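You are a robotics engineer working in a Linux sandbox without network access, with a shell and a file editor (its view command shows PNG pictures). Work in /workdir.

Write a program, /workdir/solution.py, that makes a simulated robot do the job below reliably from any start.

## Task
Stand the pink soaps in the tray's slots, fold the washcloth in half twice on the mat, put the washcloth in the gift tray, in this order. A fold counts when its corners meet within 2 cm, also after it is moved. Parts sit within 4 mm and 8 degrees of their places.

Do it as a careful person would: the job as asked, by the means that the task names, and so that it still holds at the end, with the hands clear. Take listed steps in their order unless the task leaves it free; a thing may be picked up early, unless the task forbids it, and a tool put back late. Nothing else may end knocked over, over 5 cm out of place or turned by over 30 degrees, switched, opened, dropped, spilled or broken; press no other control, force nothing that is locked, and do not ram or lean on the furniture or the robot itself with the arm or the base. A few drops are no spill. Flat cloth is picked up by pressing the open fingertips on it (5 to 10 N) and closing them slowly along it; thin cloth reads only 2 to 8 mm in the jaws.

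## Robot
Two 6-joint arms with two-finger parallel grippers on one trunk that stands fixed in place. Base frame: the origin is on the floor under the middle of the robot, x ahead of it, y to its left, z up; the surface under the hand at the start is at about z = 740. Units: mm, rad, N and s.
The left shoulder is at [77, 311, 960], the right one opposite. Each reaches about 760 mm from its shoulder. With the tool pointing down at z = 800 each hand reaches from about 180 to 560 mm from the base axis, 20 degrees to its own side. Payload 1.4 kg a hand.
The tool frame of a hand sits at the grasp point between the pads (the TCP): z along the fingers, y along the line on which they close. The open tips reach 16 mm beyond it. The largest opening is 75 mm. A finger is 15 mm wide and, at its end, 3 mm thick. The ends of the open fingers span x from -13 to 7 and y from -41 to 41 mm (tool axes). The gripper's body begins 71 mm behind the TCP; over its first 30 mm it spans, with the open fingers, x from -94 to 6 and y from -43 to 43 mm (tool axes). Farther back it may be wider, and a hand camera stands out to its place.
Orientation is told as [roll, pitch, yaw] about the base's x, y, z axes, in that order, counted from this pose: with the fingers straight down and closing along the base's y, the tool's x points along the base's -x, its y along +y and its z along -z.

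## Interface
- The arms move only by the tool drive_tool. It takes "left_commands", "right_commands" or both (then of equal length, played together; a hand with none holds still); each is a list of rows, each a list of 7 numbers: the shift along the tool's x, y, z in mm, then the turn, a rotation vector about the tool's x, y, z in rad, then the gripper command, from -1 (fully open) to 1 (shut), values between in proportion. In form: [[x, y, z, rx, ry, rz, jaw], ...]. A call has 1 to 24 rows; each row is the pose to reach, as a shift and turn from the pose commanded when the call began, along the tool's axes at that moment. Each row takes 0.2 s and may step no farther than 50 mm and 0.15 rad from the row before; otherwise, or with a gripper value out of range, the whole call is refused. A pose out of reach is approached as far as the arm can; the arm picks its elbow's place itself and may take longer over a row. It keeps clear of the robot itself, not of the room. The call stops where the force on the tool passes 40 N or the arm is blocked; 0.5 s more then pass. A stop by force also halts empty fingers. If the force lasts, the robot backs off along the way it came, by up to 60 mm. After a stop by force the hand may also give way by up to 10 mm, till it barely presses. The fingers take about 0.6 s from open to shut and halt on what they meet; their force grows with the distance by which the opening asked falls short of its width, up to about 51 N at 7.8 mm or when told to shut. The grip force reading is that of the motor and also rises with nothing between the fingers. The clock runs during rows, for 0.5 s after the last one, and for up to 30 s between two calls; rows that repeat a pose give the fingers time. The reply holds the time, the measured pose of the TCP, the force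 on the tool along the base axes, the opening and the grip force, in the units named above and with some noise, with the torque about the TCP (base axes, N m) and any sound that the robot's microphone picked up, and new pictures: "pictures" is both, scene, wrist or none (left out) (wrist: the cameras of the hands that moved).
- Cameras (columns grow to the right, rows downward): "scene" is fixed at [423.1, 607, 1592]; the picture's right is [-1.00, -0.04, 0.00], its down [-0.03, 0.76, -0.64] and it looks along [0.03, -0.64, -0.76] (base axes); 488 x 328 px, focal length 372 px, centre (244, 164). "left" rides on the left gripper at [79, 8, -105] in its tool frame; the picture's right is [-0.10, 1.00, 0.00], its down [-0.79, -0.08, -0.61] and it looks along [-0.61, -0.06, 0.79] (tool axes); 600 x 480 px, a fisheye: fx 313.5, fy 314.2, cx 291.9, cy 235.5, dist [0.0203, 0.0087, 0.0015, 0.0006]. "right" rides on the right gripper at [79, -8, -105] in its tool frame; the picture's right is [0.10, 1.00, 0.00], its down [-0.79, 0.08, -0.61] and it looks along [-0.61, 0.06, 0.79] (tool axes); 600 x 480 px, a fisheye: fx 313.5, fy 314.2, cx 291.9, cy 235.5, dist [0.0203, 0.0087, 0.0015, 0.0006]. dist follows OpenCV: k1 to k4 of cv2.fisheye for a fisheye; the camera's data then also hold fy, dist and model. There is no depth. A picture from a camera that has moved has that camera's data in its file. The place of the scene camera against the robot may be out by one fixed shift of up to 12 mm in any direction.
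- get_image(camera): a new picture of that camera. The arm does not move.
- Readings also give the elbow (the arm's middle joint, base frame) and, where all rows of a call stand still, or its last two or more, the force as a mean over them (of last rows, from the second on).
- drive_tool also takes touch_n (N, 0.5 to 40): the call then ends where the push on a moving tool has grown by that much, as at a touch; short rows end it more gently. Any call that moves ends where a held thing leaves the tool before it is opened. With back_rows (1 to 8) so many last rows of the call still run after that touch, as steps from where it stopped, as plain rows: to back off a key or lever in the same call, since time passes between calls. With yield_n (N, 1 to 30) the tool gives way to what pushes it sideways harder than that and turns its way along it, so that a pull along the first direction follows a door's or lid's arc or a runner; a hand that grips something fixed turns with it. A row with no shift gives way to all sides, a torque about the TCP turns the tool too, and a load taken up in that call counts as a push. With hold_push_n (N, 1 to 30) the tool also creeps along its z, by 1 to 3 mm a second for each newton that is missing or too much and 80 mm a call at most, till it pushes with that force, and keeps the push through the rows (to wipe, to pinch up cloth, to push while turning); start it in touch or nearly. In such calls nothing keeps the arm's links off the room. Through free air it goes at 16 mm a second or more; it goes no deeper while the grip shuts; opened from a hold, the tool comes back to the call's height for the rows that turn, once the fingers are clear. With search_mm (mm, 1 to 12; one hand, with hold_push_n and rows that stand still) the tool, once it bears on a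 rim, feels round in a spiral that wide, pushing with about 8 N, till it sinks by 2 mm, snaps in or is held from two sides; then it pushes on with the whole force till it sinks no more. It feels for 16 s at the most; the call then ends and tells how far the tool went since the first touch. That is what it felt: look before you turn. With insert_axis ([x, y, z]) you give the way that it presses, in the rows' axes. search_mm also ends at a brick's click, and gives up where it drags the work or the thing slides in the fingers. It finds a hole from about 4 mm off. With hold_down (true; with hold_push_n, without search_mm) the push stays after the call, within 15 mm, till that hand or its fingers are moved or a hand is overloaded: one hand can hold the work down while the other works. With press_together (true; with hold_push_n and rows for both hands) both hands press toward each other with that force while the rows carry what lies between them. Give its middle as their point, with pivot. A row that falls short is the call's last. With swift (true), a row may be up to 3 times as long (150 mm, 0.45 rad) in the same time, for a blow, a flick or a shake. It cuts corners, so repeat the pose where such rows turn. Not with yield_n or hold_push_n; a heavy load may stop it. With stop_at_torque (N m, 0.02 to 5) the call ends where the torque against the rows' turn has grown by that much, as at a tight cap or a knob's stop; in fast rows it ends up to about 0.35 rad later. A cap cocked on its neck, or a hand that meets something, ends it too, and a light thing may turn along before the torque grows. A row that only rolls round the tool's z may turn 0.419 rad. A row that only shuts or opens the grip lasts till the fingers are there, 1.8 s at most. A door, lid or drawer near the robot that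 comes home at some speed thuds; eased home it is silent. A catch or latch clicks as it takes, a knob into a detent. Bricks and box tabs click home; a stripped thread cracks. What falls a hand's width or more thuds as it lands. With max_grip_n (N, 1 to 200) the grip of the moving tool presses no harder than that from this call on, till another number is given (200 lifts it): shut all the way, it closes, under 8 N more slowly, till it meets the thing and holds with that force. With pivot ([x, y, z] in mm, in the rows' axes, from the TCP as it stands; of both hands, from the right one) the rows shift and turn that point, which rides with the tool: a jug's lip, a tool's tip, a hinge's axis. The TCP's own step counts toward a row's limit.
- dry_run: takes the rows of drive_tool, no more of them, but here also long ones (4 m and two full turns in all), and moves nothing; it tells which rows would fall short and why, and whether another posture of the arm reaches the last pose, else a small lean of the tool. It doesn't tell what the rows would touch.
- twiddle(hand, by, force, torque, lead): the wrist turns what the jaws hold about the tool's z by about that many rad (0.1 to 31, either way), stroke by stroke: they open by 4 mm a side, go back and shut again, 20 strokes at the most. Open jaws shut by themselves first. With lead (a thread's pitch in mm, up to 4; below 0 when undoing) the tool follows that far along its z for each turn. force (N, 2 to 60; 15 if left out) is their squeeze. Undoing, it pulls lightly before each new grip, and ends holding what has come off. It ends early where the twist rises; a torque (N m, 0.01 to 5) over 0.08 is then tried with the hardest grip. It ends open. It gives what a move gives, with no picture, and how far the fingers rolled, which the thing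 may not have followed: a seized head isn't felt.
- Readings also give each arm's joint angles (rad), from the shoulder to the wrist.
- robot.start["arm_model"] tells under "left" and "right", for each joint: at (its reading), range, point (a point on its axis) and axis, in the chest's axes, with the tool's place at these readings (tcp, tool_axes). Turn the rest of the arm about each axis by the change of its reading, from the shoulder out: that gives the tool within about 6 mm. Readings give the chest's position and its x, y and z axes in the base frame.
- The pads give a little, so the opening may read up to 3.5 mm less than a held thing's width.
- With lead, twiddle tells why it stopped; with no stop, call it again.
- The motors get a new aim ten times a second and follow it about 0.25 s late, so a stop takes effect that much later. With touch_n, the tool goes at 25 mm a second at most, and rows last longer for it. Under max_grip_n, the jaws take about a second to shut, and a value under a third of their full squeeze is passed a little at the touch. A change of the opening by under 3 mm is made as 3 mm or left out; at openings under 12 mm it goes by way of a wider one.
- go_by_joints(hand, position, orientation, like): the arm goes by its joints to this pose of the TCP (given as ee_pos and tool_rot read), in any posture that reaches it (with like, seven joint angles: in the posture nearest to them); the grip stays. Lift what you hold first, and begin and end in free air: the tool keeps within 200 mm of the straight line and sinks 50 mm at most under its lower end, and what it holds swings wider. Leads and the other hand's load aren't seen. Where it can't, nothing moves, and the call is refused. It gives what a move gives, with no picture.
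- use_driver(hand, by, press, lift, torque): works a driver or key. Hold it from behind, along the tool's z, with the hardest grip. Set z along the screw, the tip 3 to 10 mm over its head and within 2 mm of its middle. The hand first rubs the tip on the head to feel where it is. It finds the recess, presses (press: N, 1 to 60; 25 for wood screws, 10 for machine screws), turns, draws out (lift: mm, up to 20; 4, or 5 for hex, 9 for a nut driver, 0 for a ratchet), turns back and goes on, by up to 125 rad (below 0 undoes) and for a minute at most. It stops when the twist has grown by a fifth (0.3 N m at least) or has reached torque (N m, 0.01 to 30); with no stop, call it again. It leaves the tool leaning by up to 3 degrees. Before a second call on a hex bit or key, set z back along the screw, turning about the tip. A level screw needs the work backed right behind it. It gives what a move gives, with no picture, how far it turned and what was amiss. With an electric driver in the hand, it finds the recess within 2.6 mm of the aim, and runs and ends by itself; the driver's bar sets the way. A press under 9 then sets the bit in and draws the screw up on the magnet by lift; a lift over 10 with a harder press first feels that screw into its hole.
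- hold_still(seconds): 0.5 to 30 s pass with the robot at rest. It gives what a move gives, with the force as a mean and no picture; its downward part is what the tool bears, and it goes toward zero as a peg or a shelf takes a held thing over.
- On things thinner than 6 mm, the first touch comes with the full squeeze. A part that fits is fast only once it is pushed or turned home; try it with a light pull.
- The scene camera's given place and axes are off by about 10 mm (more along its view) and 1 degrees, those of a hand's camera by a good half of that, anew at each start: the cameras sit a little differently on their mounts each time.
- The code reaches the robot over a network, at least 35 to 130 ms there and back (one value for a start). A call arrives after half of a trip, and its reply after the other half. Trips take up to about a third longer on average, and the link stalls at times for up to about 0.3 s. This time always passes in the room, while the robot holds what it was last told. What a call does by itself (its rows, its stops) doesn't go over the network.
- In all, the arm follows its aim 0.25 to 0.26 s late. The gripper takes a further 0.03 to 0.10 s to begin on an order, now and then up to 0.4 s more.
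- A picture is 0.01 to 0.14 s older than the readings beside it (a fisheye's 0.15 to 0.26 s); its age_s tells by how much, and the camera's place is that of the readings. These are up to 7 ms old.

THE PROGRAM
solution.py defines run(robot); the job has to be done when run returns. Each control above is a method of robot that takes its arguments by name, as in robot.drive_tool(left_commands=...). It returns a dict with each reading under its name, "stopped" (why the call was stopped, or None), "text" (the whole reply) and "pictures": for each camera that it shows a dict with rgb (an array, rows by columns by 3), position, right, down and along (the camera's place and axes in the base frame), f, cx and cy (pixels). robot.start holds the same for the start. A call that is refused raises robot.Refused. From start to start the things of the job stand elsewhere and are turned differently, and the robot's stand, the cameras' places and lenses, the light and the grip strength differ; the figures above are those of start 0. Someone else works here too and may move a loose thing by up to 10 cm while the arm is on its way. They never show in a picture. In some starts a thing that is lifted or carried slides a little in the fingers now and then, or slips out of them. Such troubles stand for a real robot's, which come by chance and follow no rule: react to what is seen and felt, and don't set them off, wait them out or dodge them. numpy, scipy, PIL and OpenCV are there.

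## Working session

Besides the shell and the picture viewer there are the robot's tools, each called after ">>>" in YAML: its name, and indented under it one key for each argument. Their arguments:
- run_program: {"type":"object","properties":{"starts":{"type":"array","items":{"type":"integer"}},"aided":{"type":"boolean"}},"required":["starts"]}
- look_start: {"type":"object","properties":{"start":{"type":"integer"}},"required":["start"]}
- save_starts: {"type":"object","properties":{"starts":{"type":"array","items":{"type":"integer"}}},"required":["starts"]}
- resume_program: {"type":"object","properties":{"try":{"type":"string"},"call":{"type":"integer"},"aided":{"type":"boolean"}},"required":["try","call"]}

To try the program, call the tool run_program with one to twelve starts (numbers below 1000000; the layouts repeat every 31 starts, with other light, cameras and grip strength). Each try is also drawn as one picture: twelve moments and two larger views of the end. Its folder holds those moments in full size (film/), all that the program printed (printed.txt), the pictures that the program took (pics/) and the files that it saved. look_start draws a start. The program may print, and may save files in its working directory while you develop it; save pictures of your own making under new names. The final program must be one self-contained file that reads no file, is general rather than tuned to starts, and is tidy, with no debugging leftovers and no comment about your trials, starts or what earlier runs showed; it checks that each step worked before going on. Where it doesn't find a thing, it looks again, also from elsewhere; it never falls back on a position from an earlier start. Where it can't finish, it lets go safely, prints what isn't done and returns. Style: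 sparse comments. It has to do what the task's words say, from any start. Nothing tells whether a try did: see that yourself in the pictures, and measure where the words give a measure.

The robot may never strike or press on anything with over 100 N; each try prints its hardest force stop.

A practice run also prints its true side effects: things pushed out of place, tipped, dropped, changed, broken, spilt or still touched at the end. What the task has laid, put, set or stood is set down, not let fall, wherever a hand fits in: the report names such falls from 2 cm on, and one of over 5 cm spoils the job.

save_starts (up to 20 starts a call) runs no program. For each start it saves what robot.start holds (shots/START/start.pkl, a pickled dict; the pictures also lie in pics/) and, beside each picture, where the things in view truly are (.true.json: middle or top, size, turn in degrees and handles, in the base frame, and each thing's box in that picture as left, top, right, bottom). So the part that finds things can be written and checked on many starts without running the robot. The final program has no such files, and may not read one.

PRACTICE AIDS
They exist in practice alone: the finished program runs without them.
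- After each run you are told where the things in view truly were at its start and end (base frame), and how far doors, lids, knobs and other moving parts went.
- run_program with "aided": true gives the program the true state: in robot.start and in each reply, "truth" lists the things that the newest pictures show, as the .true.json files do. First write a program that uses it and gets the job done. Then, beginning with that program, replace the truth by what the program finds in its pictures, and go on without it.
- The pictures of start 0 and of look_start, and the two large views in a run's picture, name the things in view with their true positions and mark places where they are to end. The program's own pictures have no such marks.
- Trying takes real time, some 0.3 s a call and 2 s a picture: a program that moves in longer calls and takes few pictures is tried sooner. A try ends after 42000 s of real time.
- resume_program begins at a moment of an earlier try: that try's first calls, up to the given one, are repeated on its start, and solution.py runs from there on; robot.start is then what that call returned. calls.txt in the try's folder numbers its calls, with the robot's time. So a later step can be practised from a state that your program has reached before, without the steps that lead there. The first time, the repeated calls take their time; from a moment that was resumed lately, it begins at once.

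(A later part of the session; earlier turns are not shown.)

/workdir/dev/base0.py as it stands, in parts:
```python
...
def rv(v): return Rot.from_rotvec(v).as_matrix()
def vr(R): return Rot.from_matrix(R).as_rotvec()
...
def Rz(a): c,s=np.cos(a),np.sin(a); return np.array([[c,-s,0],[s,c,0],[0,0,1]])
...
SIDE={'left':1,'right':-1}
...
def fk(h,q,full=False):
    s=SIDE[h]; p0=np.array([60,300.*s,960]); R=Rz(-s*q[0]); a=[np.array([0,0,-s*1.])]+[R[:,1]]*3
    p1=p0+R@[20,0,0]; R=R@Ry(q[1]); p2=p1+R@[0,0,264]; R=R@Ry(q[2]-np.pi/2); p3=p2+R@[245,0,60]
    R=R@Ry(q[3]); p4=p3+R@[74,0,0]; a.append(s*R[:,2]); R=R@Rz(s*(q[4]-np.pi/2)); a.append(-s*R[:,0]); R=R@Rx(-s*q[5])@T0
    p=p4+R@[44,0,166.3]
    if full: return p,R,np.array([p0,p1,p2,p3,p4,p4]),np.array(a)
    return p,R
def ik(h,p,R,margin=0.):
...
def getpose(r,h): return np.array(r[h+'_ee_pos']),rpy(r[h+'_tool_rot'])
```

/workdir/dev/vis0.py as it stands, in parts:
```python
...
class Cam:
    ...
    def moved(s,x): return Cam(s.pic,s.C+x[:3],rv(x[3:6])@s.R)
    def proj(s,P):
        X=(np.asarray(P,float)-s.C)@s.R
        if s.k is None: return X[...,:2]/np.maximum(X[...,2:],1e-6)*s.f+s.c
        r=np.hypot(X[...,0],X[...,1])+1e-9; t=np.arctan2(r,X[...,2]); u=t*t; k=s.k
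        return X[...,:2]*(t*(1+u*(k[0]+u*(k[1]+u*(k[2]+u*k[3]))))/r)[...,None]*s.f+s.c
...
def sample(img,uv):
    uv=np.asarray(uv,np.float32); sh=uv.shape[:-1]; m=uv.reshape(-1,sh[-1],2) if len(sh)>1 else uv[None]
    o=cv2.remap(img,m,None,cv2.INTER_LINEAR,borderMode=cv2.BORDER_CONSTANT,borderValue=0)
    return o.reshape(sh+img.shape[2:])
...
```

```bash
cd /workdir; cat > dev/fit0.py <<'E'
exec(open('/workdir/dev/base0.py').read()); exec(open('/workdir/dev/vis0.py').read())
import json
class View:
    def __init__(s,pic,white=None):
        s.pic=pic; s.rgb=pic['rgb'].astype(np.float32); sm=cv2.GaussianBlur(s.rgb,(0,0),0.8)+2
        L=np.log(sm); ch=np.dstack([L[...,0]-L[...,1],L[...,2]-L[...,1]])
        if white is None:
            g=sm[...,1]; sel=ch[(g>np.percentile(g,75))&(ch[...,1]>-0.3)&(ch[...,0]<0.15)]; white=np.median(sel,0)
        s.white=white; s.ch=(ch-white).astype(np.float32); s.g=cv2.GaussianBlur(s.rgb.mean(2),(0,0),0.6)
        s.level=np.percentile(s.g,85)
        s.F=np.dstack([s.g,s.ch]).astype(np.float32)
def seg(a,b,step):
    a=np.array(a,float); b=np.array(b,float); L=np.linalg.norm(b-a); n=max(int(L/step),1); t=(np.arange(n)+.5)/n
    return a+t[:,None]*(b-a),np.tile((b-a)/L,(n,1))
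def rect(x0,x1,y0,y1,z,step,inset=0):
    c=[(x0,y0,z),(x1,y0,z),(x1,y1,z),(x0,y1,z)]; P=[];N=[];I=[]
    for i in range(4):
        a=np.array(c[i],float); b=np.array(c[(i+1)%4],float); t=(b-a)/np.linalg.norm(b-a)
        p,T=seg(a+t*inset,b-t*inset,step); P.append(p); N.append(np.cross(T,[0,0,1])); I+=[i]*len(p)
    return np.vstack(P),np.vstack(N),np.array(I)
def profiles(view,cam,P,N,r):
    T=np.cross([0,0,1.],N); u=cam.proj(P); t=cam.proj(P+T*.5)-u; t/=np.linalg.norm(t,axis=1)[:,None]+1e-9
    n=np.stack([t[:,1],-t[:,0]],1); n*=np.sign(((cam.proj(P+N*.5)-u)*n).sum(1))[:,None]
    k=np.arange(-r-4,r+5)
    pr=sum(sample(view.F,u[:,None]+k[None,:,None]*n[:,None]+d*t[:,None]) for d in (-1.5,0,1.5))/3
    return u,n,pr
def peak(sc,ok,r,sig):
    k=np.arange(-r,r+1); mid=sc[:,1:-1]; loc=(mid>=sc[:,:-2])&(mid>sc[:,2:])&ok
    w=np.where(loc,mid*np.exp(-.5*(k/sig)**2),0); j=w.argmax(1); i=np.arange(len(j)); good=w[i,j]>0
    a,b,c=sc[i,j],sc[i,j+1],sc[i,j+2]; return k[j]+np.clip(.5*(a-c)/np.minimum(a-2*b+c,-1e-9),-.5,.5),good
def edges(view,cam,P,N,kind,r):
    u,n,pr=profiles(view,cam,P,N,r); A=pr[:,1:-7]; B=pr[:,7:-1]; d=(pr[:,4:-2]-pr[:,2:-4])
    if kind=='mat':
        sc=d[...,0]; q=np.log((B[...,0]+1)/(A[...,0]+1))
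        ok=(q>.25)&(q<.95)&(np.abs(A[...,1]+.06)<.06)&(np.abs(A[...,2]-.02)<.09)&(np.abs(B[...,1])<.06)&(np.abs(B[...,2])<.1)&(A[...,0]>.3*view.level)&(sc[:,1:-1]>.35*(B[...,0]-A[...,0]))
    elif kind=='out':
        sc=(d[...,2]-d[...,1]); ok=(A[...,1]>.14)&(A[...,2]<-.2)&(A[...,2]>-2.4*A[...,1])&(B[...,1]<.08)&(B[...,2]>-.15)&(B[...,0]>.3*view.level)
    elif kind=='hole':
        sc=d[...,0]; ok=(B[...,1]>.14)&(B[...,2]<-.2)&(A[...,1]>.1)&(B[...,0]>1.12*A[...,0])
    off,good=peak(sc,ok,r,r*.7)
    good&=(u>3).all(1)&(u<[597,477]).all(1)&((P-cam.C)@cam.R[:,2]>0)
    return P[good],n[good],((u+off[:,None]*n)*n).sum(1)[good],good
def tray_edges(C,dims):
    x0,x1,w,y1,y2=dims; out=[]
    P,N,I=rect(-130,130,-104,104,30,6,3); P[((C-P)*N).sum(1)>0,2]=0; out.append((P,N,'out'))
    for y in (-y2,-y1,y1,y2):
        P,N,I=rect(x0,x1,y-w/2,y+w/2,30,5,3); out.append((P,N,'hole'))
    return out
def fitcam(view,cam0,mat,tray,dims,rs=(45,30,18,10,6,4,3)):
    x=np.zeros(6); Pm,Nm,_=rect(-170,170,-170,170,742,6,4); Pm=Pm+[*mat[:2],0]
    Rt=Rz(tray[2]); ct=np.array([*tray[:2],740.])
    for r in rs:
        cam=cam0.moved(x); E=[edges(view,cam,Pm,Nm,'mat',r)[:3]]; kinds=[0]*len(E[0][0])
        for P,N,k in tray_edges((cam.C-ct)@Rt,dims):
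            if k=='hole' and r>6: continue
            E.append(edges(view,cam,P@Rt.T+ct,N@Rt.T,k,r)[:3]); kinds+=[1 if k=='out' else 2]*len(E[-1][0])
        P,n,d=[np.concatenate(a) for a in zip(*E)]; kinds=np.array(kinds); w=np.where(kinds==2,.01,1)
        f=lambda x:np.r_[w*((cam0.moved(x).proj(P)*n).sum(1)-d),x[:3]/30,x[3:]/.1]
        o=least_squares(f,x,loss='cauchy',f_scale=max(r/5,.5),x_scale=[1,1,1,.003,.003,.003]); x=o.x
    return x,(P,n,d,kinds),o
def draw(view,cam,P,n,d):
    im=cv2.resize(view.pic['rgb'][:,:,::-1],None,fx=2,fy=2,interpolation=cv2.INTER_CUBIC); u=cam.proj(P); e=d-(u*n).sum(1)
    for a,b in zip(u,u+e[:,None]*n):
        cv2.circle(im,tuple(np.int32((a*2+.5)*8)),6,(0,255,0),-1,cv2.LINE_AA,3); cv2.circle(im,tuple(np.int32((b*2+.5)*8)),5,(0,0,255),-1,cv2.LINE_AA,3)
    return im
E
cat > dev/t1.py <<'E'
exec(open('/workdir/dev/fit0.py').read())
np.set_printoptions(precision=1,suppress=True,linewidth=200)
res={}
for s in (27,58):
  log=pickle.load(open(f'runs/004_start{s}/log.pkl','rb')); ims=[]; res[s]=[]
  for i,e in enumerate(log):
    v=View(e['pic']); c=Cam(e['pic']); x,(P,n,d,k),o=fitcam(v,c,(388,10),(468,-312,np.radians(-8)),(66,122,26,24,72))
    r=(c.moved(x).proj(P)*n).sum(1)-d
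    if s==58 and i%3==0: print(s,i,e['h'],x[:3],np.degrees(x[3:]),[((k==j).sum().item(),round(float(np.median(np.abs(r[k==j]))),2) if (k==j).any() else 0) for j in range(3)],v.white*100)
    res[s].append((x,P,n,d,k))
    if i in (0,1): ims.append(draw(v,c.moved(x),P,n,d)[:560,:960])
cv2.imwrite('out/a.png',np.hstack(ims)); pickle.dump(res,open('out/res.pkl','wb'))
E
time python3 dev/t1.py
```

```text
58 0 right [-10.9   4.   -6.9] [ 1.9 -2.4 -1. ] [(197, 0.1), (90, 0.2), (109, 1.2)] [  2.3 -15.3]
58 3 right [-12.7   5.4  -6.8] [ 1.  -2.9 -0.8] [(211, 0.13), (101, 0.17), (88, 1.21)] [  2.5 -14.7]
58 6 right [-10.7   4.6  -7.2] [ 2.1 -1.7 -0.9] [(115, 0.03), (14, 0.05), (1, 0.22)] [  2.3 -14.8]
58 9 right [-11.3   6.2  -6. ] [ 1.  -2.8 -0.9] [(170, 0.06), (128, 0.15), (98, 0.85)] [  2.6 -13.6]
58 12 right [-10.4   2.7  -5.3] [ 1.1 -2.7 -0.8] [(187, 0.08), (70, 0.38), (61, 0.46)] [  2.4 -14.2]
58 15 right [-9.7  7.8 -5.2] [ 2.2 -1.7 -0.8] [(163, 0.08), (73, 0.41), (55, 1.17)] [  2.4 -14.3]
58 18 right [-7.6  7.7  0.9] [ 3.1 -1.2 -0.7] [(155, 0.22), (94, 0.55), (12, 1.95)] [  2.1 -14.5]
58 21 right [-6.9  5.3  3.8] [ 2.4 -2.2 -0.7] [(145, 0.11), (109, 0.46), (99, 0.48)] [  2. -16.]
58 24 right [-13.4  11.2  -2.6] [ 2.9 -1.1 -0.7] [(152, 0.13), (106, 0.72), (22, 1.19)] [  2.1 -14.2]
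58 27 right [-12.1   5.6  -7.6] [ 1.6 -2.5 -0.7] [(135, 0.05), (59, 0.14), (101, 0.74)] [  2.4 -14. ]
58 30 left [-3.7  5.6 -3.7] [-0.5 -2.8 -2.9] [(158, 0.06), (122, 0.22), (111, 0.94)] [  1.7 -12.3]
58 33 left [5.5 1.2 2.4] [ 0.2 -0.7 -3.3] [(143, 0.16), (82, 0.47), (0, 0)] [  1.7 -11.4]
58 36 left [-1.7  5.7 -4.2] [-1.1 -2.7 -3. ] [(125, 0.07), (78, 0.36), (65, 1.03)] [  1.9 -11.7]
58 39 left [ 3.6 -3.1  0.2] [-0.1 -1.7 -2.9] [(172, 0.07), (117, 0.86), (80, 0.53)] [  1.6 -12.1]
58 42 left [ 3.3  0.9 -1.1] [-0.1 -2.5 -2.6] [(196, 0.08), (134, 0.89), (39, 0.88)] [  1.5 -11.9]
58 45 left [ 4.1 -2.1  2. ] [ 0.7 -0.4 -2.7] [(170, 0.06), (105, 1.19), (15, 1.88)] [  1.6 -11.6]
58 48 left [5.6 0.7 0.3] [-0.3 -2.  -3.4] [(134, 0.11), (124, 0.53), (46, 0.45)] [  1.7 -11.8]
58 51 left [ 3.3  0.7 -1.6] [-0.3 -2.8 -3.1] [(174, 0.11), (133, 0.66), (72, 0.33)] [  1.4 -12.1]
58 54 left [-0.2  5.2  2. ] [ 0.8 -0.8 -2.8] [(153, 0.09), (88, 0.2), (97, 0.89)] [  1.4 -12.7]
real	0m6.671s
user	0m6.645s
sys	0m0.200s
```

View /workdir/out/a.png

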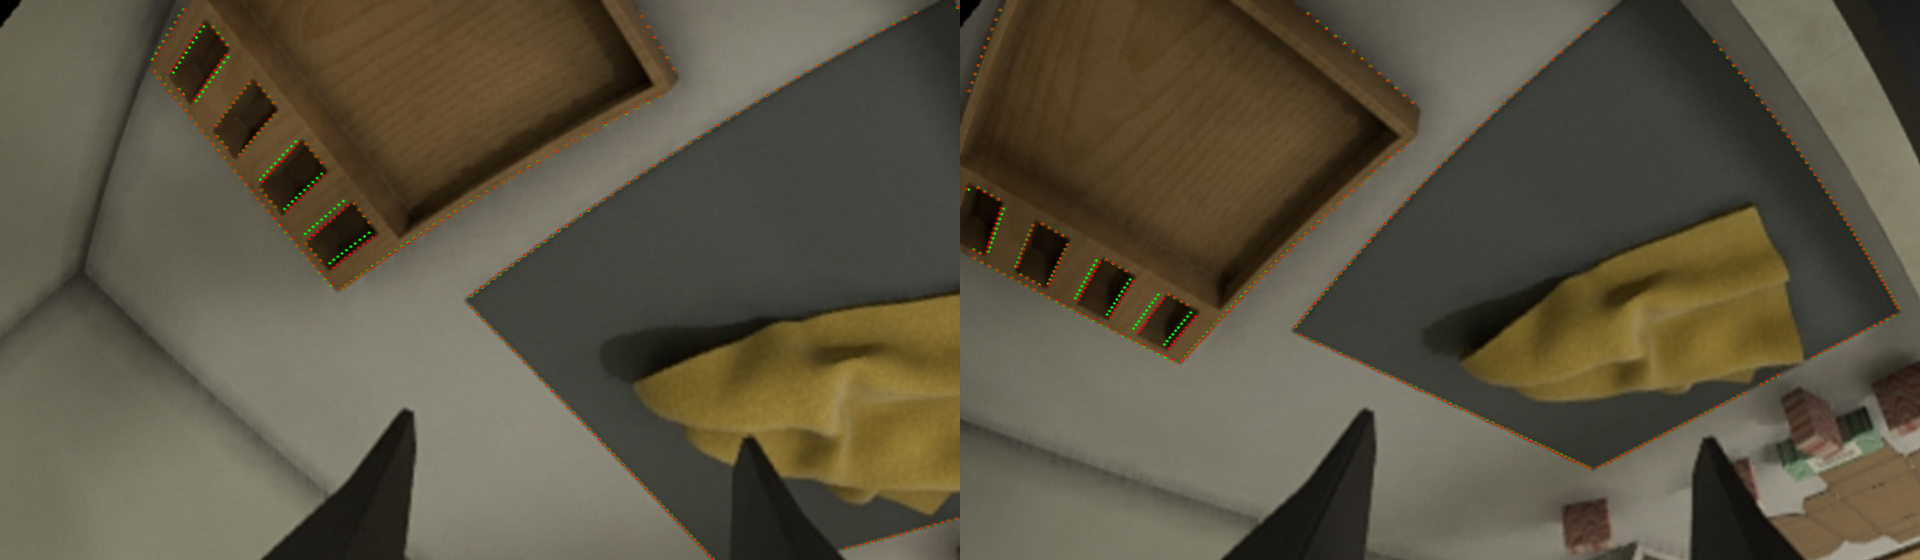

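```bash
cd /workdir; cat > dev/t2.py <<'E'
exec(open('/workdir/dev/fit0.py').read())
np.set_printoptions(precision=2,suppress=True,linewidth=200)
from scipy.sparse import lil_matrix
out={}
for s in (27,58):
  log=pickle.load(open(f'runs/004_start{s}/log.pkl','rb')); V=[View(e['pic']) for e in log]; C=[Cam(e['pic']) for e in log]
  X=np.array([r[0] for r in pickle.load(open('out/res.pkl','rb'))[s]])
  g=np.array([468,-312,np.radians(-8),66,122,26,25,75,30,130,104,0.,170,0])
  def model(g,Cc):
    Pm,Nm,_=rect(-170,170,-170,170,742,6,4); Pm=Pm*[g[12]/170,g[12]/170,1]+[388,10,0]; Rt=Rz(g[2]); ct=np.array([g[0],g[1],740.])
    P,N,I=rect(-130,130,-104,104,g[8],6,3); P[(((Cc-ct)@Rt-P)*N).sum(1)>0,2]=g[11]; P=P*[g[9]/130,g[10]/104,1]
    o=[(Pm,Nm,'mat'),(P@Rt.T+ct,N@Rt.T,'out')]
    for y in (-g[7],-g[6],g[6],g[7]):
        P,N,I=rect(-28,28,-13,13,g[8],5,3); P=P*[(g[4]-g[3])/56,g[5]/26,1]+[(g[4]+g[3])/2,y,0]; o.append((P@Rt.T+ct,N@Rt.T,'hole'))
    return o
  for it in range(4):
    H=np.zeros((len(g)+6*len(V),)*2); b=np.zeros(len(H)); rr=[]
    for i,(v,c0) in enumerate(zip(V,C)):
      c=c0.moved(X[i]); E=[edges(v,c,*m,3) for m in model(g,c.C)]; good=np.concatenate([e[3] for e in E]); n=np.vstack([e[1] for e in E]); d=np.concatenate([e[2] for e in E])
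      f=lambda g,x:(c0.moved(x).proj(np.vstack([m[0] for m in model(g,c.C)])[good])*n).sum(1)-d
      r=f(g,X[i]); J=np.array([(f(g+e*1e-4,X[i])-r)/1e-4 for e in np.eye(len(g))]+[(f(g,X[i]+e*1e-5)-r)/1e-5 for e in np.eye(6)]).T
      w=1/(1+(r/.4)**2); idx=np.r_[:len(g),len(g)+6*i+np.arange(6)]; H[np.ix_(idx,idx)]+=J.T@(w[:,None]*J); b[idx]+=J.T@(w*r); rr.append(r)
    H[12,12]+=1e9; H+=np.eye(len(H))*1e-4
    dx=-np.linalg.solve(H,b); g+=dx[:len(g)]; X+=dx[len(g):].reshape(-1,6)
  print(s,g,np.degrees(g[2]),np.median(np.abs(np.concatenate(rr))))
  cov=np.linalg.inv(H)*0.3**2
  out[s]=[(X[i],cov[len(g)+6*i:len(g)+6*i+6,len(g)+6*i:len(g)+6*i+6]) for i in range(len(V))]
pickle.dump(out,open('out/poses.pkl','wb'))
E
time python3 dev/t2.py
cat > dev/t3.py <<'E'
exec(open('/workdir/dev/fit0.py').read())
np.set_printoptions(precision=2,suppress=True,linewidth=200)
poses=pickle.load(open('out/poses.pkl','rb'))
def grav(h,q):
    p,R,P,A=fk(h,q,True); g=np.array([0,0,-9.81])
    com=[((P[1]+P[2])/2,1.3,1),((P[2]+P[3])/2,1.0,2),((P[3]+P[4])/2,.45,3),(P[4]+R[:,2]*20,.4,4),(P[4]+R[:,2]*75,.6,5)]
    return np.array([sum(m*A[j]@np.cross(c-P[j],g)/1000 for c,m,k in com if k>=j) for j in range(6)])
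for s in (27,58):
  log=pickle.load(open(f'runs/004_start{s}/log.pkl','rb'))
  for h in SIDE:
    D=[]
    for e,(x,cov) in zip(log,poses[s]):
      if e['h']!=h: continue
      c=Cam(e['pic']); p,R=getpose(e['r'],h); q=ik(h,p,R); D.append((q,grav(h,q),np.sign(e['qc']-e['q0']),R.T@(c.C-p),R.T@c.R,c.moved(x),np.linalg.cholesky(np.linalg.inv(cov+np.diag([.2]*3+[.0005]*3)**2)).T))
    mp=np.mean([d[3] for d in D],0); mR=Rot.from_matrix([d[4] for d in D]).mean().as_matrix()
    for name in ('off','off+flex','off+flex+sg','off+flex+sg+mv','off+flex+sg+scale'):
      def f(x,raw=False):
        o=[]
        for q,t,mv,_,_,c,W in D:
          dq=x[6:12].copy()
          if 'flex' in name: dq+=x[12:18]*t
          if 'sg' in name: dq+=x[18:24]*np.tanh(t/.05)
          if 'mv' in name: dq+=x[24:30]*mv
          if 'scale' in name: dq+=x[24:30]*(q-[0,.5,1.5,1,1.57,0])
          p,R=fk(h,q+dq); e=np.r_[p+R@(mp+x[:3])-c.C,vr(R@rv(x[3:6])@mR@c.R.T)]; o.append(e if raw else W@e)
        if raw: return np.array(o)
        return np.r_[np.concatenate(o),x[:3]/5,x[3:6]/.01,x[6:]/.05]
      o=least_squares(f,np.zeros(30),x_scale=[1]*3+[.003]*27,loss='soft_l1'); e=f(o.x,True); x=o.x
      print(s,h,name,'cost %.0f'%o.cost,np.median(np.abs(e),0)*[1,1,1,57.3,57.3,57.3]*1.48)
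      if name!='off':print('    mount',x[:3],np.degrees(x[3:6]),'off',np.degrees(x[6:12]),'flex',np.degrees(x[13:17]),'sg',np.degrees(x[19:24]),np.degrees(x[24:]) if len(name)>12 else '')
E
python3 dev/t3.py
```

```text
27 [ 467.69 -310.41   -0.13   66.13  121.66   25.64   24.87   74.61   30.75  128.83  103.06    3.08  170.      0.  ] -7.656492326217786 0.08930985949118053
58 [ 467.82 -310.47   -0.13   65.92  121.71   25.89   24.87   74.65   30.54  129.02  103.1     2.57  170.      0.  ] -7.656457643595238 0.07517513578486046
27 left off cost 500 [2.51 1.37 1.41 0.13 0.33 0.14]
27 left off+flex cost 448 [1.93 1.61 1.16 0.15 0.26 0.14]
    mount [-3.13 -4.68  6.75] [-0.16 -0.56  0.17] off [ 0.28 -1.14  1.87 -1.63  0.29 -2.17] flex [ 0.06 -0.17  0.72  0.07] sg [0. 0. 0. 0. 0.] 
27 left off+flex+sg cost 440 [2.01 1.61 1.17 0.13 0.24 0.13]
    mount [-3.14 -4.67  6.63] [-0.17 -0.56  0.17] off [ 0.28 -0.55  0.79 -1.85  0.28 -2.17] flex [ 0.05 -0.11  0.56  0.23] sg [-0.55  0.79  0.26 -0.03  0.  ] 
27 left off+flex+sg+mv cost 360 [2.16 1.61 1.08 0.14 0.19 0.09]
    mount [-2.73 -4.48  5.81] [-0.16 -0.62  0.17] off [ 0.28 -0.53  0.92 -1.93  0.28 -2.15] flex [ 0.06 -0.15  0.48  0.31] sg [-0.53  0.92  0.23 -0.02  0.  ] [-0.13 -0.07 -0.03 -0.02 -0.05 -0.02]
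27 left off+flex+sg+scale cost 415 [2.27 1.65 1.05 0.12 0.23 0.08]
    mount [-2.81 -4.73  5.24] [-0.16 -0.58  0.17] off [ 0.48 -0.75  1.08 -2.1   0.28 -2.16] flex [ 0.11 -0.2   0.6  -1.21] sg [-0.75  1.08  0.24 -0.07  0.  ] [-0.32 -0.51 -0.08 -0.05 -0.9  -0.02]
27 right off cost 827 [2.53 3.13 2.51 0.17 0.28 0.12]
27 right off+flex cost 671 [2.25 2.76 1.1  0.3  0.4  0.11]
    mount [-2.74  1.73 -6.34] [-0.3  -0.65  0.03] off [ 0.67 -3.32  5.96 -3.91 -0.23  2.18] flex [ 0.17 -0.62  0.86  0.58] sg [0. 0. 0. 0. 0.] 
27 right off+flex+sg cost 663 [2.35 2.53 1.1  0.32 0.42 0.11]
    mount [-2.81  1.66 -6.67] [-0.29 -0.64  0.03] off [ 0.68 -1.63  3.22 -3.95 -0.24  2.19] flex [ 0.17 -0.72  0.62  1.2 ] sg [-1.63  3.22  0.09 -0.1   0.  ] 
27 right off+flex+sg+mv cost 643 [2.68 3.   1.18 0.32 0.35 0.11]
    mount [-2.9   2.09 -7.7 ] [-0.29 -0.64  0.02] off [ 0.62 -1.58  3.52 -4.2  -0.25  2.15] flex [ 0.16 -0.79  0.98  0.98] sg [-1.58  3.52 -0.03 -0.07  0.  ] [-0.03 -0.03 -0.08 -0.   -0.03  0.03]
27 right off+flex+sg+scale cost 624 [2.27 2.33 1.23 0.27 0.36 0.13]
    mount [-3.09  2.37 -7.1 ] [-0.28 -0.61  0.01] off [ 0.59 -0.96  3.45 -4.29 -0.25  2.12] flex [ 0.01 -0.76  1.9  -0.28] sg [-0.96  3.45 -0.1  -0.09  0.  ] [ 0.03  0.78 -0.41  0.57 -0.68  0.04]
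58 left off cost 505 [2.71 1.97 1.08 0.16 0.36 0.13]
58 left off+flex cost 440 [2.42 1.95 1.12 0.16 0.26 0.11]
    mount [-6.15 -4.23 -1.19] [ 0.01 -0.14  0.17] off [ 0.25 -1.19  1.26 -1.52  0.25 -2.78] flex [ 0.06 -0.04  0.36  0.06] sg [0. 0. 0. 0. 0.] 
58 left off+flex+sg cost 428 [2.46 1.91 1.05 0.17 0.25 0.12]
    mount [-6.17 -4.15 -1.55] [ 0.01 -0.13  0.17] off [ 0.25 -0.57  0.51 -1.81  0.25 -2.78] flex [ 0.06  0.01  0.12 -0.32] sg [-0.57  0.51  0.31  0.06  0.  ] 
58 left off+flex+sg+mv cost 368 [2.21 1.8  1.03 0.17 0.21 0.07]
    mount [-5.73 -3.99 -2.21] [ 0.04 -0.21  0.17] off [ 0.27 -0.56  0.45 -1.88  0.28 -2.73] flex [ 0.07  0.04  0.1  -0.07] sg [-0.56  0.45  0.29  0.03 -0.  ] [-0.11 -0.07 -0.02 -0.03 -0.04 -0.03]
58 left off+flex+sg+scale cost 411 [2.37 1.78 0.97 0.16 0.23 0.1 ]
    mount [-5.88 -4.21 -2.57] [ 0.02 -0.15  0.17] off [ 0.4  -0.96  0.95 -2.02  0.26 -2.77] flex [ 0.16 -0.14  0.22 -0.42] sg [-0.96  0.95  0.29  0.03 -0.  ] [-0.23 -0.78 -0.07 -0.08 -0.18 -0.01]
58 right off cost 863 [2.13 2.98 2.86 0.21 0.26 0.15]
58 right off+flex cost 701 [1.95 2.46 1.1  0.28 0.34 0.16]
    mount [4.32 2.44 0.94] [ 0.25  0.   -0.02] off [ 0.67 -3.4   6.26 -3.86 -0.25  1.45] flex [ 0.17 -0.67  0.95  0.7 ] sg [0. 0. 0. 0. 0.] 
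58 right off+flex+sg cost 697 [1.92 2.38 1.07 0.29 0.35 0.16]
    mount [4.22 2.42 0.65] [ 0.25 -0.01 -0.02] off [ 0.67 -1.72  3.24 -3.91 -0.25  1.45] flex [ 0.17 -0.7   0.76  1.35] sg [-1.72  3.24  0.05 -0.1   0.  ] 
58 right off+flex+sg+mv cost 675 [2.38 2.87 1.13 0.3  0.32 0.11]
    mount [ 4.24  2.77 -0.37] [ 0.26  0.03 -0.02] off [ 0.61 -1.68  3.47 -4.11 -0.28  1.41] flex [ 0.17 -0.76  0.97  0.72] sg [-1.68  3.47 -0.06 -0.    0.  ] [-0.06 -0.04 -0.07 -0.04 -0.04  0.01]
58 right off+flex+sg+scale cost 661 [1.82 2.27 1.24 0.29 0.28 0.15]
    mount [4.19 3.02 0.13] [ 0.24  0.01 -0.03] off [ 0.65 -1.06  3.31 -4.18 -0.26  1.39] flex [ 0.02 -0.71  1.91  1.54] sg [-1.06  3.31 -0.15 -0.09  0.  ] [-0.05  0.72 -0.42  0.49  0.06  0.04]
real	0m13.933s
user	0m12.793s
sys	0m1.253s
```

```bash
cd /workdir; python3 - <<'E'
import re
s=open('dev/t2.py').read()
s=s.replace("Pm=Pm*[g[12]/170,g[12]/170,1]+[388,10,0];","Pm=Pm*[g[12]/170,g[12]/170,1]+[388,10,0]; Pm[((Cc-Pm)*Nm).sum(1)>0,2]=740+g[13];")
open('dev/t2.py','w').write(s)
E
python3 dev/t2.py
cat > dev/t4.py <<'E'
exec(open('/workdir/dev/fit0.py').read())
np.set_printoptions(precision=2,suppress=True,linewidth=200)
poses=pickle.load(open('out/poses.pkl','rb'))
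for s in (58,):
  log=pickle.load(open(f'runs/004_start{s}/log.pkl','rb'))
  for h in ('right',):
    for e,(x,cov) in zip(log,poses[s]):
      if e['h']!=h: continue
      c=Cam(e['pic']); p,R=getpose(e['r'],h); q=ik(h,p,R); t=c.moved(x); dp=t.C+rv(x[3:])@(p-c.C)-p
      if np.sqrt(np.diag(cov))[:3].max()<.5: print(q,p.round(),'dp',dp,'rot base',np.degrees(x[3:]),'tool',np.degrees(R.T@x[3:]))
E
python3 dev/t4.py
```

```text
27 [ 467.79 -310.65   -0.13   66.18  121.74   25.66   24.89   74.67   30.55  128.92  103.13    2.87  170.      1.23] -7.658191050509897 0.08847109552661436
58 [ 467.95 -310.77   -0.13   65.98  121.81   25.91   24.89   74.72   30.29  129.14  103.2     2.31  170.      1.07] -7.657717954707274 0.07453975793584533
[ 0.55  0.18  1.61  1.14  1.77 -0.27] [ 362. -166.  986.] dp [-5.54  4.88 -2.32] rot base [ 2.01 -2.32 -0.92] tool [ 0.46 -2.75  1.59]
[ 0.33 -0.2   1.96  1.09  1.34 -0.32] [ 288. -197.  990.] dp [-4.88  4.73  0.18] rot base [ 1.21 -2.62 -0.53] tool [ 0.79 -2.83 -0.07]
[0.79 0.15 2.07 0.49 1.8  0.72] [323. -50. 887.] dp [-5.61  8.72  1.32] rot base [ 2.41 -1.62 -0.52] tool [-1.94 -1.78  1.34]
[ 0.35  0.04  1.71  1.3   1.29 -0.11] [ 292. -171. 1002.] dp [-5.39  5.08 -1.67] rot base [ 1.09 -2.61 -0.61] tool [ 0.23 -2.88 -0.2 ]
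[ 0.26  0.65  1.27  1.19  1.28 -1.13] [ 462. -181.  899.] dp [-3.69  2.2  -2.1 ] rot base [ 0.73 -2.58 -0.74] tool [ 2.52 -1.18 -0.07]
[0.51 0.78 1.07 1.04 1.61 1.66] [497. -15. 904.] dp [-2.79  5.24  3.66] rot base [ 2.1  -2.56 -0.69] tool [-3.18  0.7   0.94]
[ 0.78  0.58  1.48  0.76  1.77 -0.13] [403. -16. 882.] dp [-7.25  5.57 -2.25] rot base [ 2.12 -1.67 -0.88] tool [ 0.27 -2.42  1.46]
[ 0.52  0.39  1.48  1.11  1.48 -0.8 ] [ 398. -124.  943.] dp [-5.22  4.36 -1.97] rot base [ 1.49 -2.24 -0.72] tool [ 1.93 -1.95  0.49]
[0.87 0.92 0.86 1.38 1.82 1.88] [377.  76. 884.] dp [-4.72  9.39 -3.05] rot base [ 2.46 -1.76 -0.93] tool [-2.5   1.05  1.63]
[0.32 0.34 1.48 1.25 1.41 0.2 ] [ 366. -160.  967.] dp [-4.64  5.73 -2.32] rot base [ 1.14 -2.68 -0.67] tool [-0.77 -2.88  0.21]
[0.97 0.38 1.69 1.13 1.99 0.99] [270. -50. 900.] dp [-7.51  9.71 -5.84] rot base [ 2.74 -1.49 -1.01] tool [-2.24 -1.02  2.16]
[0.36 0.45 1.46 1.   1.57 1.53] [ 454. -102.  939.] dp [-0.94  6.66  2.63] rot base [ 1.41 -2.61 -0.6 ] tool [-2.95  0.12  0.66]
[ 0.32  0.55  1.34  1.12  1.49 -0.65] [ 451. -183.  921.] dp [-4.75  3.48 -1.93] rot base [ 1.14 -2.62 -0.74] tool [ 1.63 -2.41  0.52]
[0.86 0.59 1.38 1.24 2.03 1.54] [346. -20. 899.] dp [-4.11 10.35 -4.1 ] rot base [ 2.5  -1.78 -1.08] tool [-2.29  0.28  2.3 ]
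[0.62 0.4  1.71 0.73 1.83 0.95] [398. -66. 888.] dp [-4.99  9.39  0.05] rot base [ 2.15 -2.2  -0.38] tool [-2.48 -1.37  1.25]
[0.82 0.26 1.77 0.81 1.65 0.63] [306. -18. 920.] dp [-6.81  8.85 -0.58] rot base [ 2.19 -1.58 -0.78] tool [-1.61 -2.05  1.05]
[0.57 0.59 1.13 1.15 1.58 0.65] [424. -37. 961.] dp [-6.18  8.22 -0.39] rot base [ 1.84 -2.19 -0.49] tool [-1.87 -2.12  0.6 ]
[ 0.53 -0.34  2.12  0.89  1.7   0.14] [ 287. -183.  985.] dp [-5.95  7.54  1.01] rot base [ 2.14 -2.37 -0.31] tool [-0.83 -2.95  0.95]
[1.01 0.44 1.45 1.06 2.   1.69] [315.  53. 940.] dp [-7.31 11.59 -0.7 ] rot base [ 2.73 -1.32 -0.59] tool [-2.42  0.5   1.84]
[0.79 0.5  1.33 1.3  1.85 0.86] [331. -44. 944.] dp [-7.66 10.   -4.48] rot base [ 2.44 -2.   -0.68] tool [-2.33 -1.64  1.51]
[ 0.46  0.54  1.47  0.84  1.73 -0.6 ] [ 473. -153.  903.] dp [-5.35  4.34 -0.98] rot base [ 1.71 -2.46 -0.63] tool [ 1.38 -2.46  1.19]
[0.47 0.21 1.6  1.05 1.52 1.3 ] [378. -83. 989.] dp [-2.84  9.1   3.35] rot base [ 1.58 -2.29 -0.58] tool [-2.74 -0.54  0.52]
[ 0.39  0.21  1.89  0.64  1.36 -0.75] [ 411. -150.  910.] dp [-4.51  4.06  1.26] rot base [ 1.28 -2.38 -0.54] tool [ 1.86 -2.04  0.02]
[1.16 0.   1.95 0.97 2.04 1.52] [222. -20. 953.] dp [-9.18 12.37 -0.68] rot base [ 2.84 -0.79 -0.65] tool [-2.29  0.15  1.97]
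[0.44 0.84 1.13 1.33 1.2  0.4 ] [382. -63. 884.] dp [-5.63  6.31 -4.33] rot base [ 1.17 -2.64 -0.75] tool [-1.18 -2.71 -0.36]
[ 0.52  0.27  1.75  0.93  1.46 -0.6 ] [ 364. -131.  918.] dp [-4.81  3.74 -1.48] rot base [ 1.57 -2.21 -0.98] tool [ 1.52 -2.34  0.7 ]
[ 0.51  0.7   1.01  1.28  1.65 -0.07] [ 446. -104.  945.] dp [-6.61  6.54 -3.13] rot base [ 1.73 -2.33 -0.65] tool [-0.09 -2.83  0.92]
```

```bash
cd /workdir; cat > dev/t5.py <<'E'
exec(open('/workdir/dev/fit0.py').read())
np.set_printoptions(precision=2,suppress=True,linewidth=200)
poses=pickle.load(open('out/poses.pkl','rb'))
def grav(h,q):
    p,R,P,A=fk(h,q,True); g=np.array([0,0,-9.81])
    com=[((P[1]+P[2])/2,1.3,1),((P[2]+P[3])/2,1.0,2),((P[3]+P[4])/2,.45,3),(P[4]+R[:,2]*20,.4,4),(P[4]+R[:,2]*75,.6,5)]
    return np.array([sum(m*A[j]@np.cross(c-P[j],g)/1000 for c,m,k in com if k>=j) for j in range(6)])
for s in (27,58):
  log=pickle.load(open(f'runs/004_start{s}/log.pkl','rb'))
  for h in SIDE:
    rows=[];Y=[];Ws=[]
    for e,(x,cov) in zip(log,poses[s]):
      if e['h']!=h: continue
      c=Cam(e['pic']); p,R=getpose(e['r'],h); q=ik(h,p,R); _,_,P,A=fk(h,q,True); t=grav(h,q); mv=np.sign(e['qc']-e['q0'])
      rot=lambda a,o:np.r_[np.cross(a,c.C-o),a]*np.pi/180; tr=lambda a:np.r_[a,0,0,0]
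      F={}
      for j in range(6):
        b=rot(A[j],P[j]); F[f'off{j+1}']=b; F[f'flex{j+1}']=b*t[j]; F[f'sg{j+1}']=b*np.tanh(t[j]/.05); F[f'mv{j+1}']=b*mv[j]; F[f'lin{j+1}']=b*(q[j]-[0,.5,1.5,1,1.57,0][j]); F[f'sq{j+1}']=b*(q[j]-[0,.5,1.5,1,1.57,0][j])**2
      for i in range(3): F[f'mp{i}']=tr(R[:,i]); F[f'mr{i}']=rot(R[:,i],c.C); F[f'bp{i}']=tr(np.eye(3)[i]); F[f'br{i}']=rot(np.eye(3)[i],P[0])
      for j in range(4): u=P[j+1]-P[j]; u/=np.linalg.norm(u); F[f'len{j}']=tr(u); F[f'tw{j}']=rot(u,P[j]); F[f'bend{j}']=rot(np.cross(u,A[1]),P[j])
      F['side']=tr(A[1])
      rows.append(F); Y.append(x); Ws.append(np.linalg.cholesky(np.linalg.inv(cov+np.diag([.2]*3+[.0005]*3)**2)).T)
    def fit(names):
      A=np.vstack([W@np.array([F[n] for n in names]).T for F,W in zip(rows,Ws)]); y=np.concatenate([W@x for W,x in zip(Ws,Y)]); w=np.ones(len(y))
      for _ in range(8):
        co=np.linalg.solve(A.T@(A*w[:,None])+np.eye(len(names))*.02,A.T@(w*y)); r=A@co-y; w=1/np.sqrt(1+r*r)
      e=np.array([np.array([F[n] for n in names]).T@co-x for F,x in zip(rows,Y)])
      return (np.sqrt(1+r*r)-1).sum(),co,np.median(np.abs(e),0)*[1,1,1,57.3,57.3,57.3]*1.48
    names=[f'off{j+1}' for j in range(5)]+[f'mp{i}' for i in range(3)]+[f'mr{i}' for i in range(3)]
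    print(s,h,round(fit(names)[0]),end=': ')
    for it in range(8):
      n=min([n for n in rows[0] if n not in names],key=lambda n:fit(names+[n])[0]); names.append(n); print(n,round(fit(names)[0]),end=', ')
    c,co,e=fit(names); print('\n  ',' '.join(f'{n}={v:.2f}' for n,v in zip(names,co)),e)
E
python3 dev/t5.py
```

```text
27 left 532: bp0 407, mv1 337, br1 248, flex5 210, len1 190, lin1 176, mv6 163, bp1 151, 
   off1=-0.01 off2=0.55 off3=0.16 off4=-1.20 off5=-0.03 mp0=-4.20 mp1=2.68 mp2=7.95 mr0=0.04 mr1=-0.56 mr2=2.64 bp0=-6.23 mv1=-0.13 br1=-0.81 flex5=1.25 len1=1.31 lin1=-0.25 mv6=-0.05 bp1=-1.54 [0.58 0.35 0.45 0.09 0.13 0.04]
27 right 833: bp0 336, mv1 245, br1 203, bp1 172, sg5 146, len3 133, flex3 125, flex5 120, 
   off1=-0.11 off2=1.06 off3=-1.44 off4=-3.01 off5=-0.63 mp0=-5.07 mp1=3.98 mp2=-2.73 mr0=-0.49 mr1=-0.50 mr2=1.54 bp0=-14.69 mv1=-0.14 br1=-0.84 bp1=-2.79 sg5=0.07 len3=-2.82 flex3=0.22 flex5=0.76 [0.5  0.44 0.32 0.07 0.07 0.07]
58 left 507: bp0 389, mv1 313, br1 272, flex5 246, flex2 218, bp1 188, sg4 174, mv6 163, 
   off1=-0.26 off2=-0.43 off3=0.66 off4=-1.40 off5=-0.06 mp0=-7.12 mp1=3.84 mp2=-0.79 mr0=0.13 mr1=-0.19 mr2=3.35 bp0=-4.58 mv1=-0.15 br1=-0.56 flex5=0.91 flex2=0.05 bp1=-2.79 sg4=0.15 mv6=-0.05 [0.42 0.61 0.59 0.05 0.07 0.07]
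58 right 828: bp0 345, mv1 267, br0 210, bp1 187, lin6 172, flex4 165, sg5 155, br1 131, 
   off1=-0.10 off2=0.41 off3=-0.41 off4=-2.75 off5=-0.59 mp0=1.87 mp1=2.94 mp2=2.47 mr0=-0.05 mr1=0.06 mr2=0.81 bp0=-14.15 mv1=-0.15 br0=-0.26 bp1=-2.14 lin6=-0.07 flex4=0.28 sg5=0.13 br1=-0.43 [0.41 0.22 0.38 0.06 0.08 0.03]
```

```bash
cd /workdir
python3 - <<'E'
exec(open('/workdir/dev/fit0.py').read())
np.set_printoptions(precision=3,suppress=True,linewidth=200)
for s in range(0,31,5):
    d=pickle.load(open(f'/workdir/shots/{s}/start.pkl','rb'))
    for h in SIDE:
        c=Cam(d['pictures'][h]); p,R=getpose(d,h); print(s,h,R.T@(c.C-p),(R.T@c.R)[:,2],c.f,c.c,c.k)
ims=[]
for s in (27,58):
  log=pickle.load(open(f'runs/004_start{s}/log.pkl','rb'))
  m=np.percentile([e['pic']['rgb'] for e in log if e['h']=='right'],75,axis=0); ims.append(m[170:330,130:470,::-1])
cv2.imwrite('out/a.png',cv2.resize(np.clip((np.hstack(ims)/160)**.6*255,0,255).astype(np.uint8),None,fx=2.5,fy=2.5,interpolation=cv2.INTER_CUBIC))
E
```

```text
0 left [  79.876    8.193 -104.605] [-0.608 -0.059  0.792] [313.5 314.2] [291.9 235.5] [0.02  0.009 0.002 0.001]
0 right [  79.126   -7.723 -104.474] [-0.608  0.06   0.792] [313.5 314.2] [291.9 235.5] [0.02  0.009 0.002 0.001]
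5 left [  79.324    8.75  -104.515] [-0.61 -0.06  0.79] [313.5 314.2] [291.9 235.5] [0.02  0.009 0.002 0.001]
5 right [ 74.742  -7.427 -98.457] [-0.609  0.06   0.791] [313.5 314.2] [291.9 235.5] [0.02  0.009 0.002 0.001]
10 left [  79.8      7.933 -104.747] [-0.609 -0.058  0.791] [313.5 314.2] [291.9 235.5] [0.02  0.009 0.002 0.001]
10 right [  79.151   -7.7   -104.877] [-0.609  0.06   0.791] [313.5 314.2] [291.9 235.5] [0.02  0.009 0.002 0.001]
15 left [  79.165    6.735 -104.897] [-0.608 -0.058  0.792] [313.5 314.2] [291.9 235.5] [0.02  0.009 0.002 0.001]
15 right [  79.086   -8.069 -104.6  ] [-0.607  0.062  0.792] [313.5 314.2] [291.9 235.5] [0.02  0.009 0.002 0.001]
20 left [  77.385    8.164 -101.345] [-0.609 -0.06   0.791] [313.5 314.2] [291.9 235.5] [0.02  0.009 0.002 0.001]
20 right [  79.299   -7.756 -104.517] [-0.609  0.058  0.791] [313.5 314.2] [291.9 235.5] [0.02  0.009 0.002 0.001]
25 left [  79.74     7.628 -104.917] [-0.608 -0.061  0.792] [313.5 314.2] [291.9 235.5] [0.02  0.009 0.002 0.001]
25 right [  79.234   -7.955 -104.674] [-0.609  0.058  0.791] [313.5 314.2] [291.9 235.5] [0.02  0.009 0.002 0.001]
30 left [  79.782    7.282 -104.232] [-0.609 -0.06   0.791] [313.5 314.2] [291.9 235.5] [0.02  0.009 0.002 0.001]
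30 right [  79.292   -7.97  -104.317] [-0.609  0.06   0.791] [313.5 314.2] [291.9 235.5] [0.02  0.009 0.002 0.001]
```

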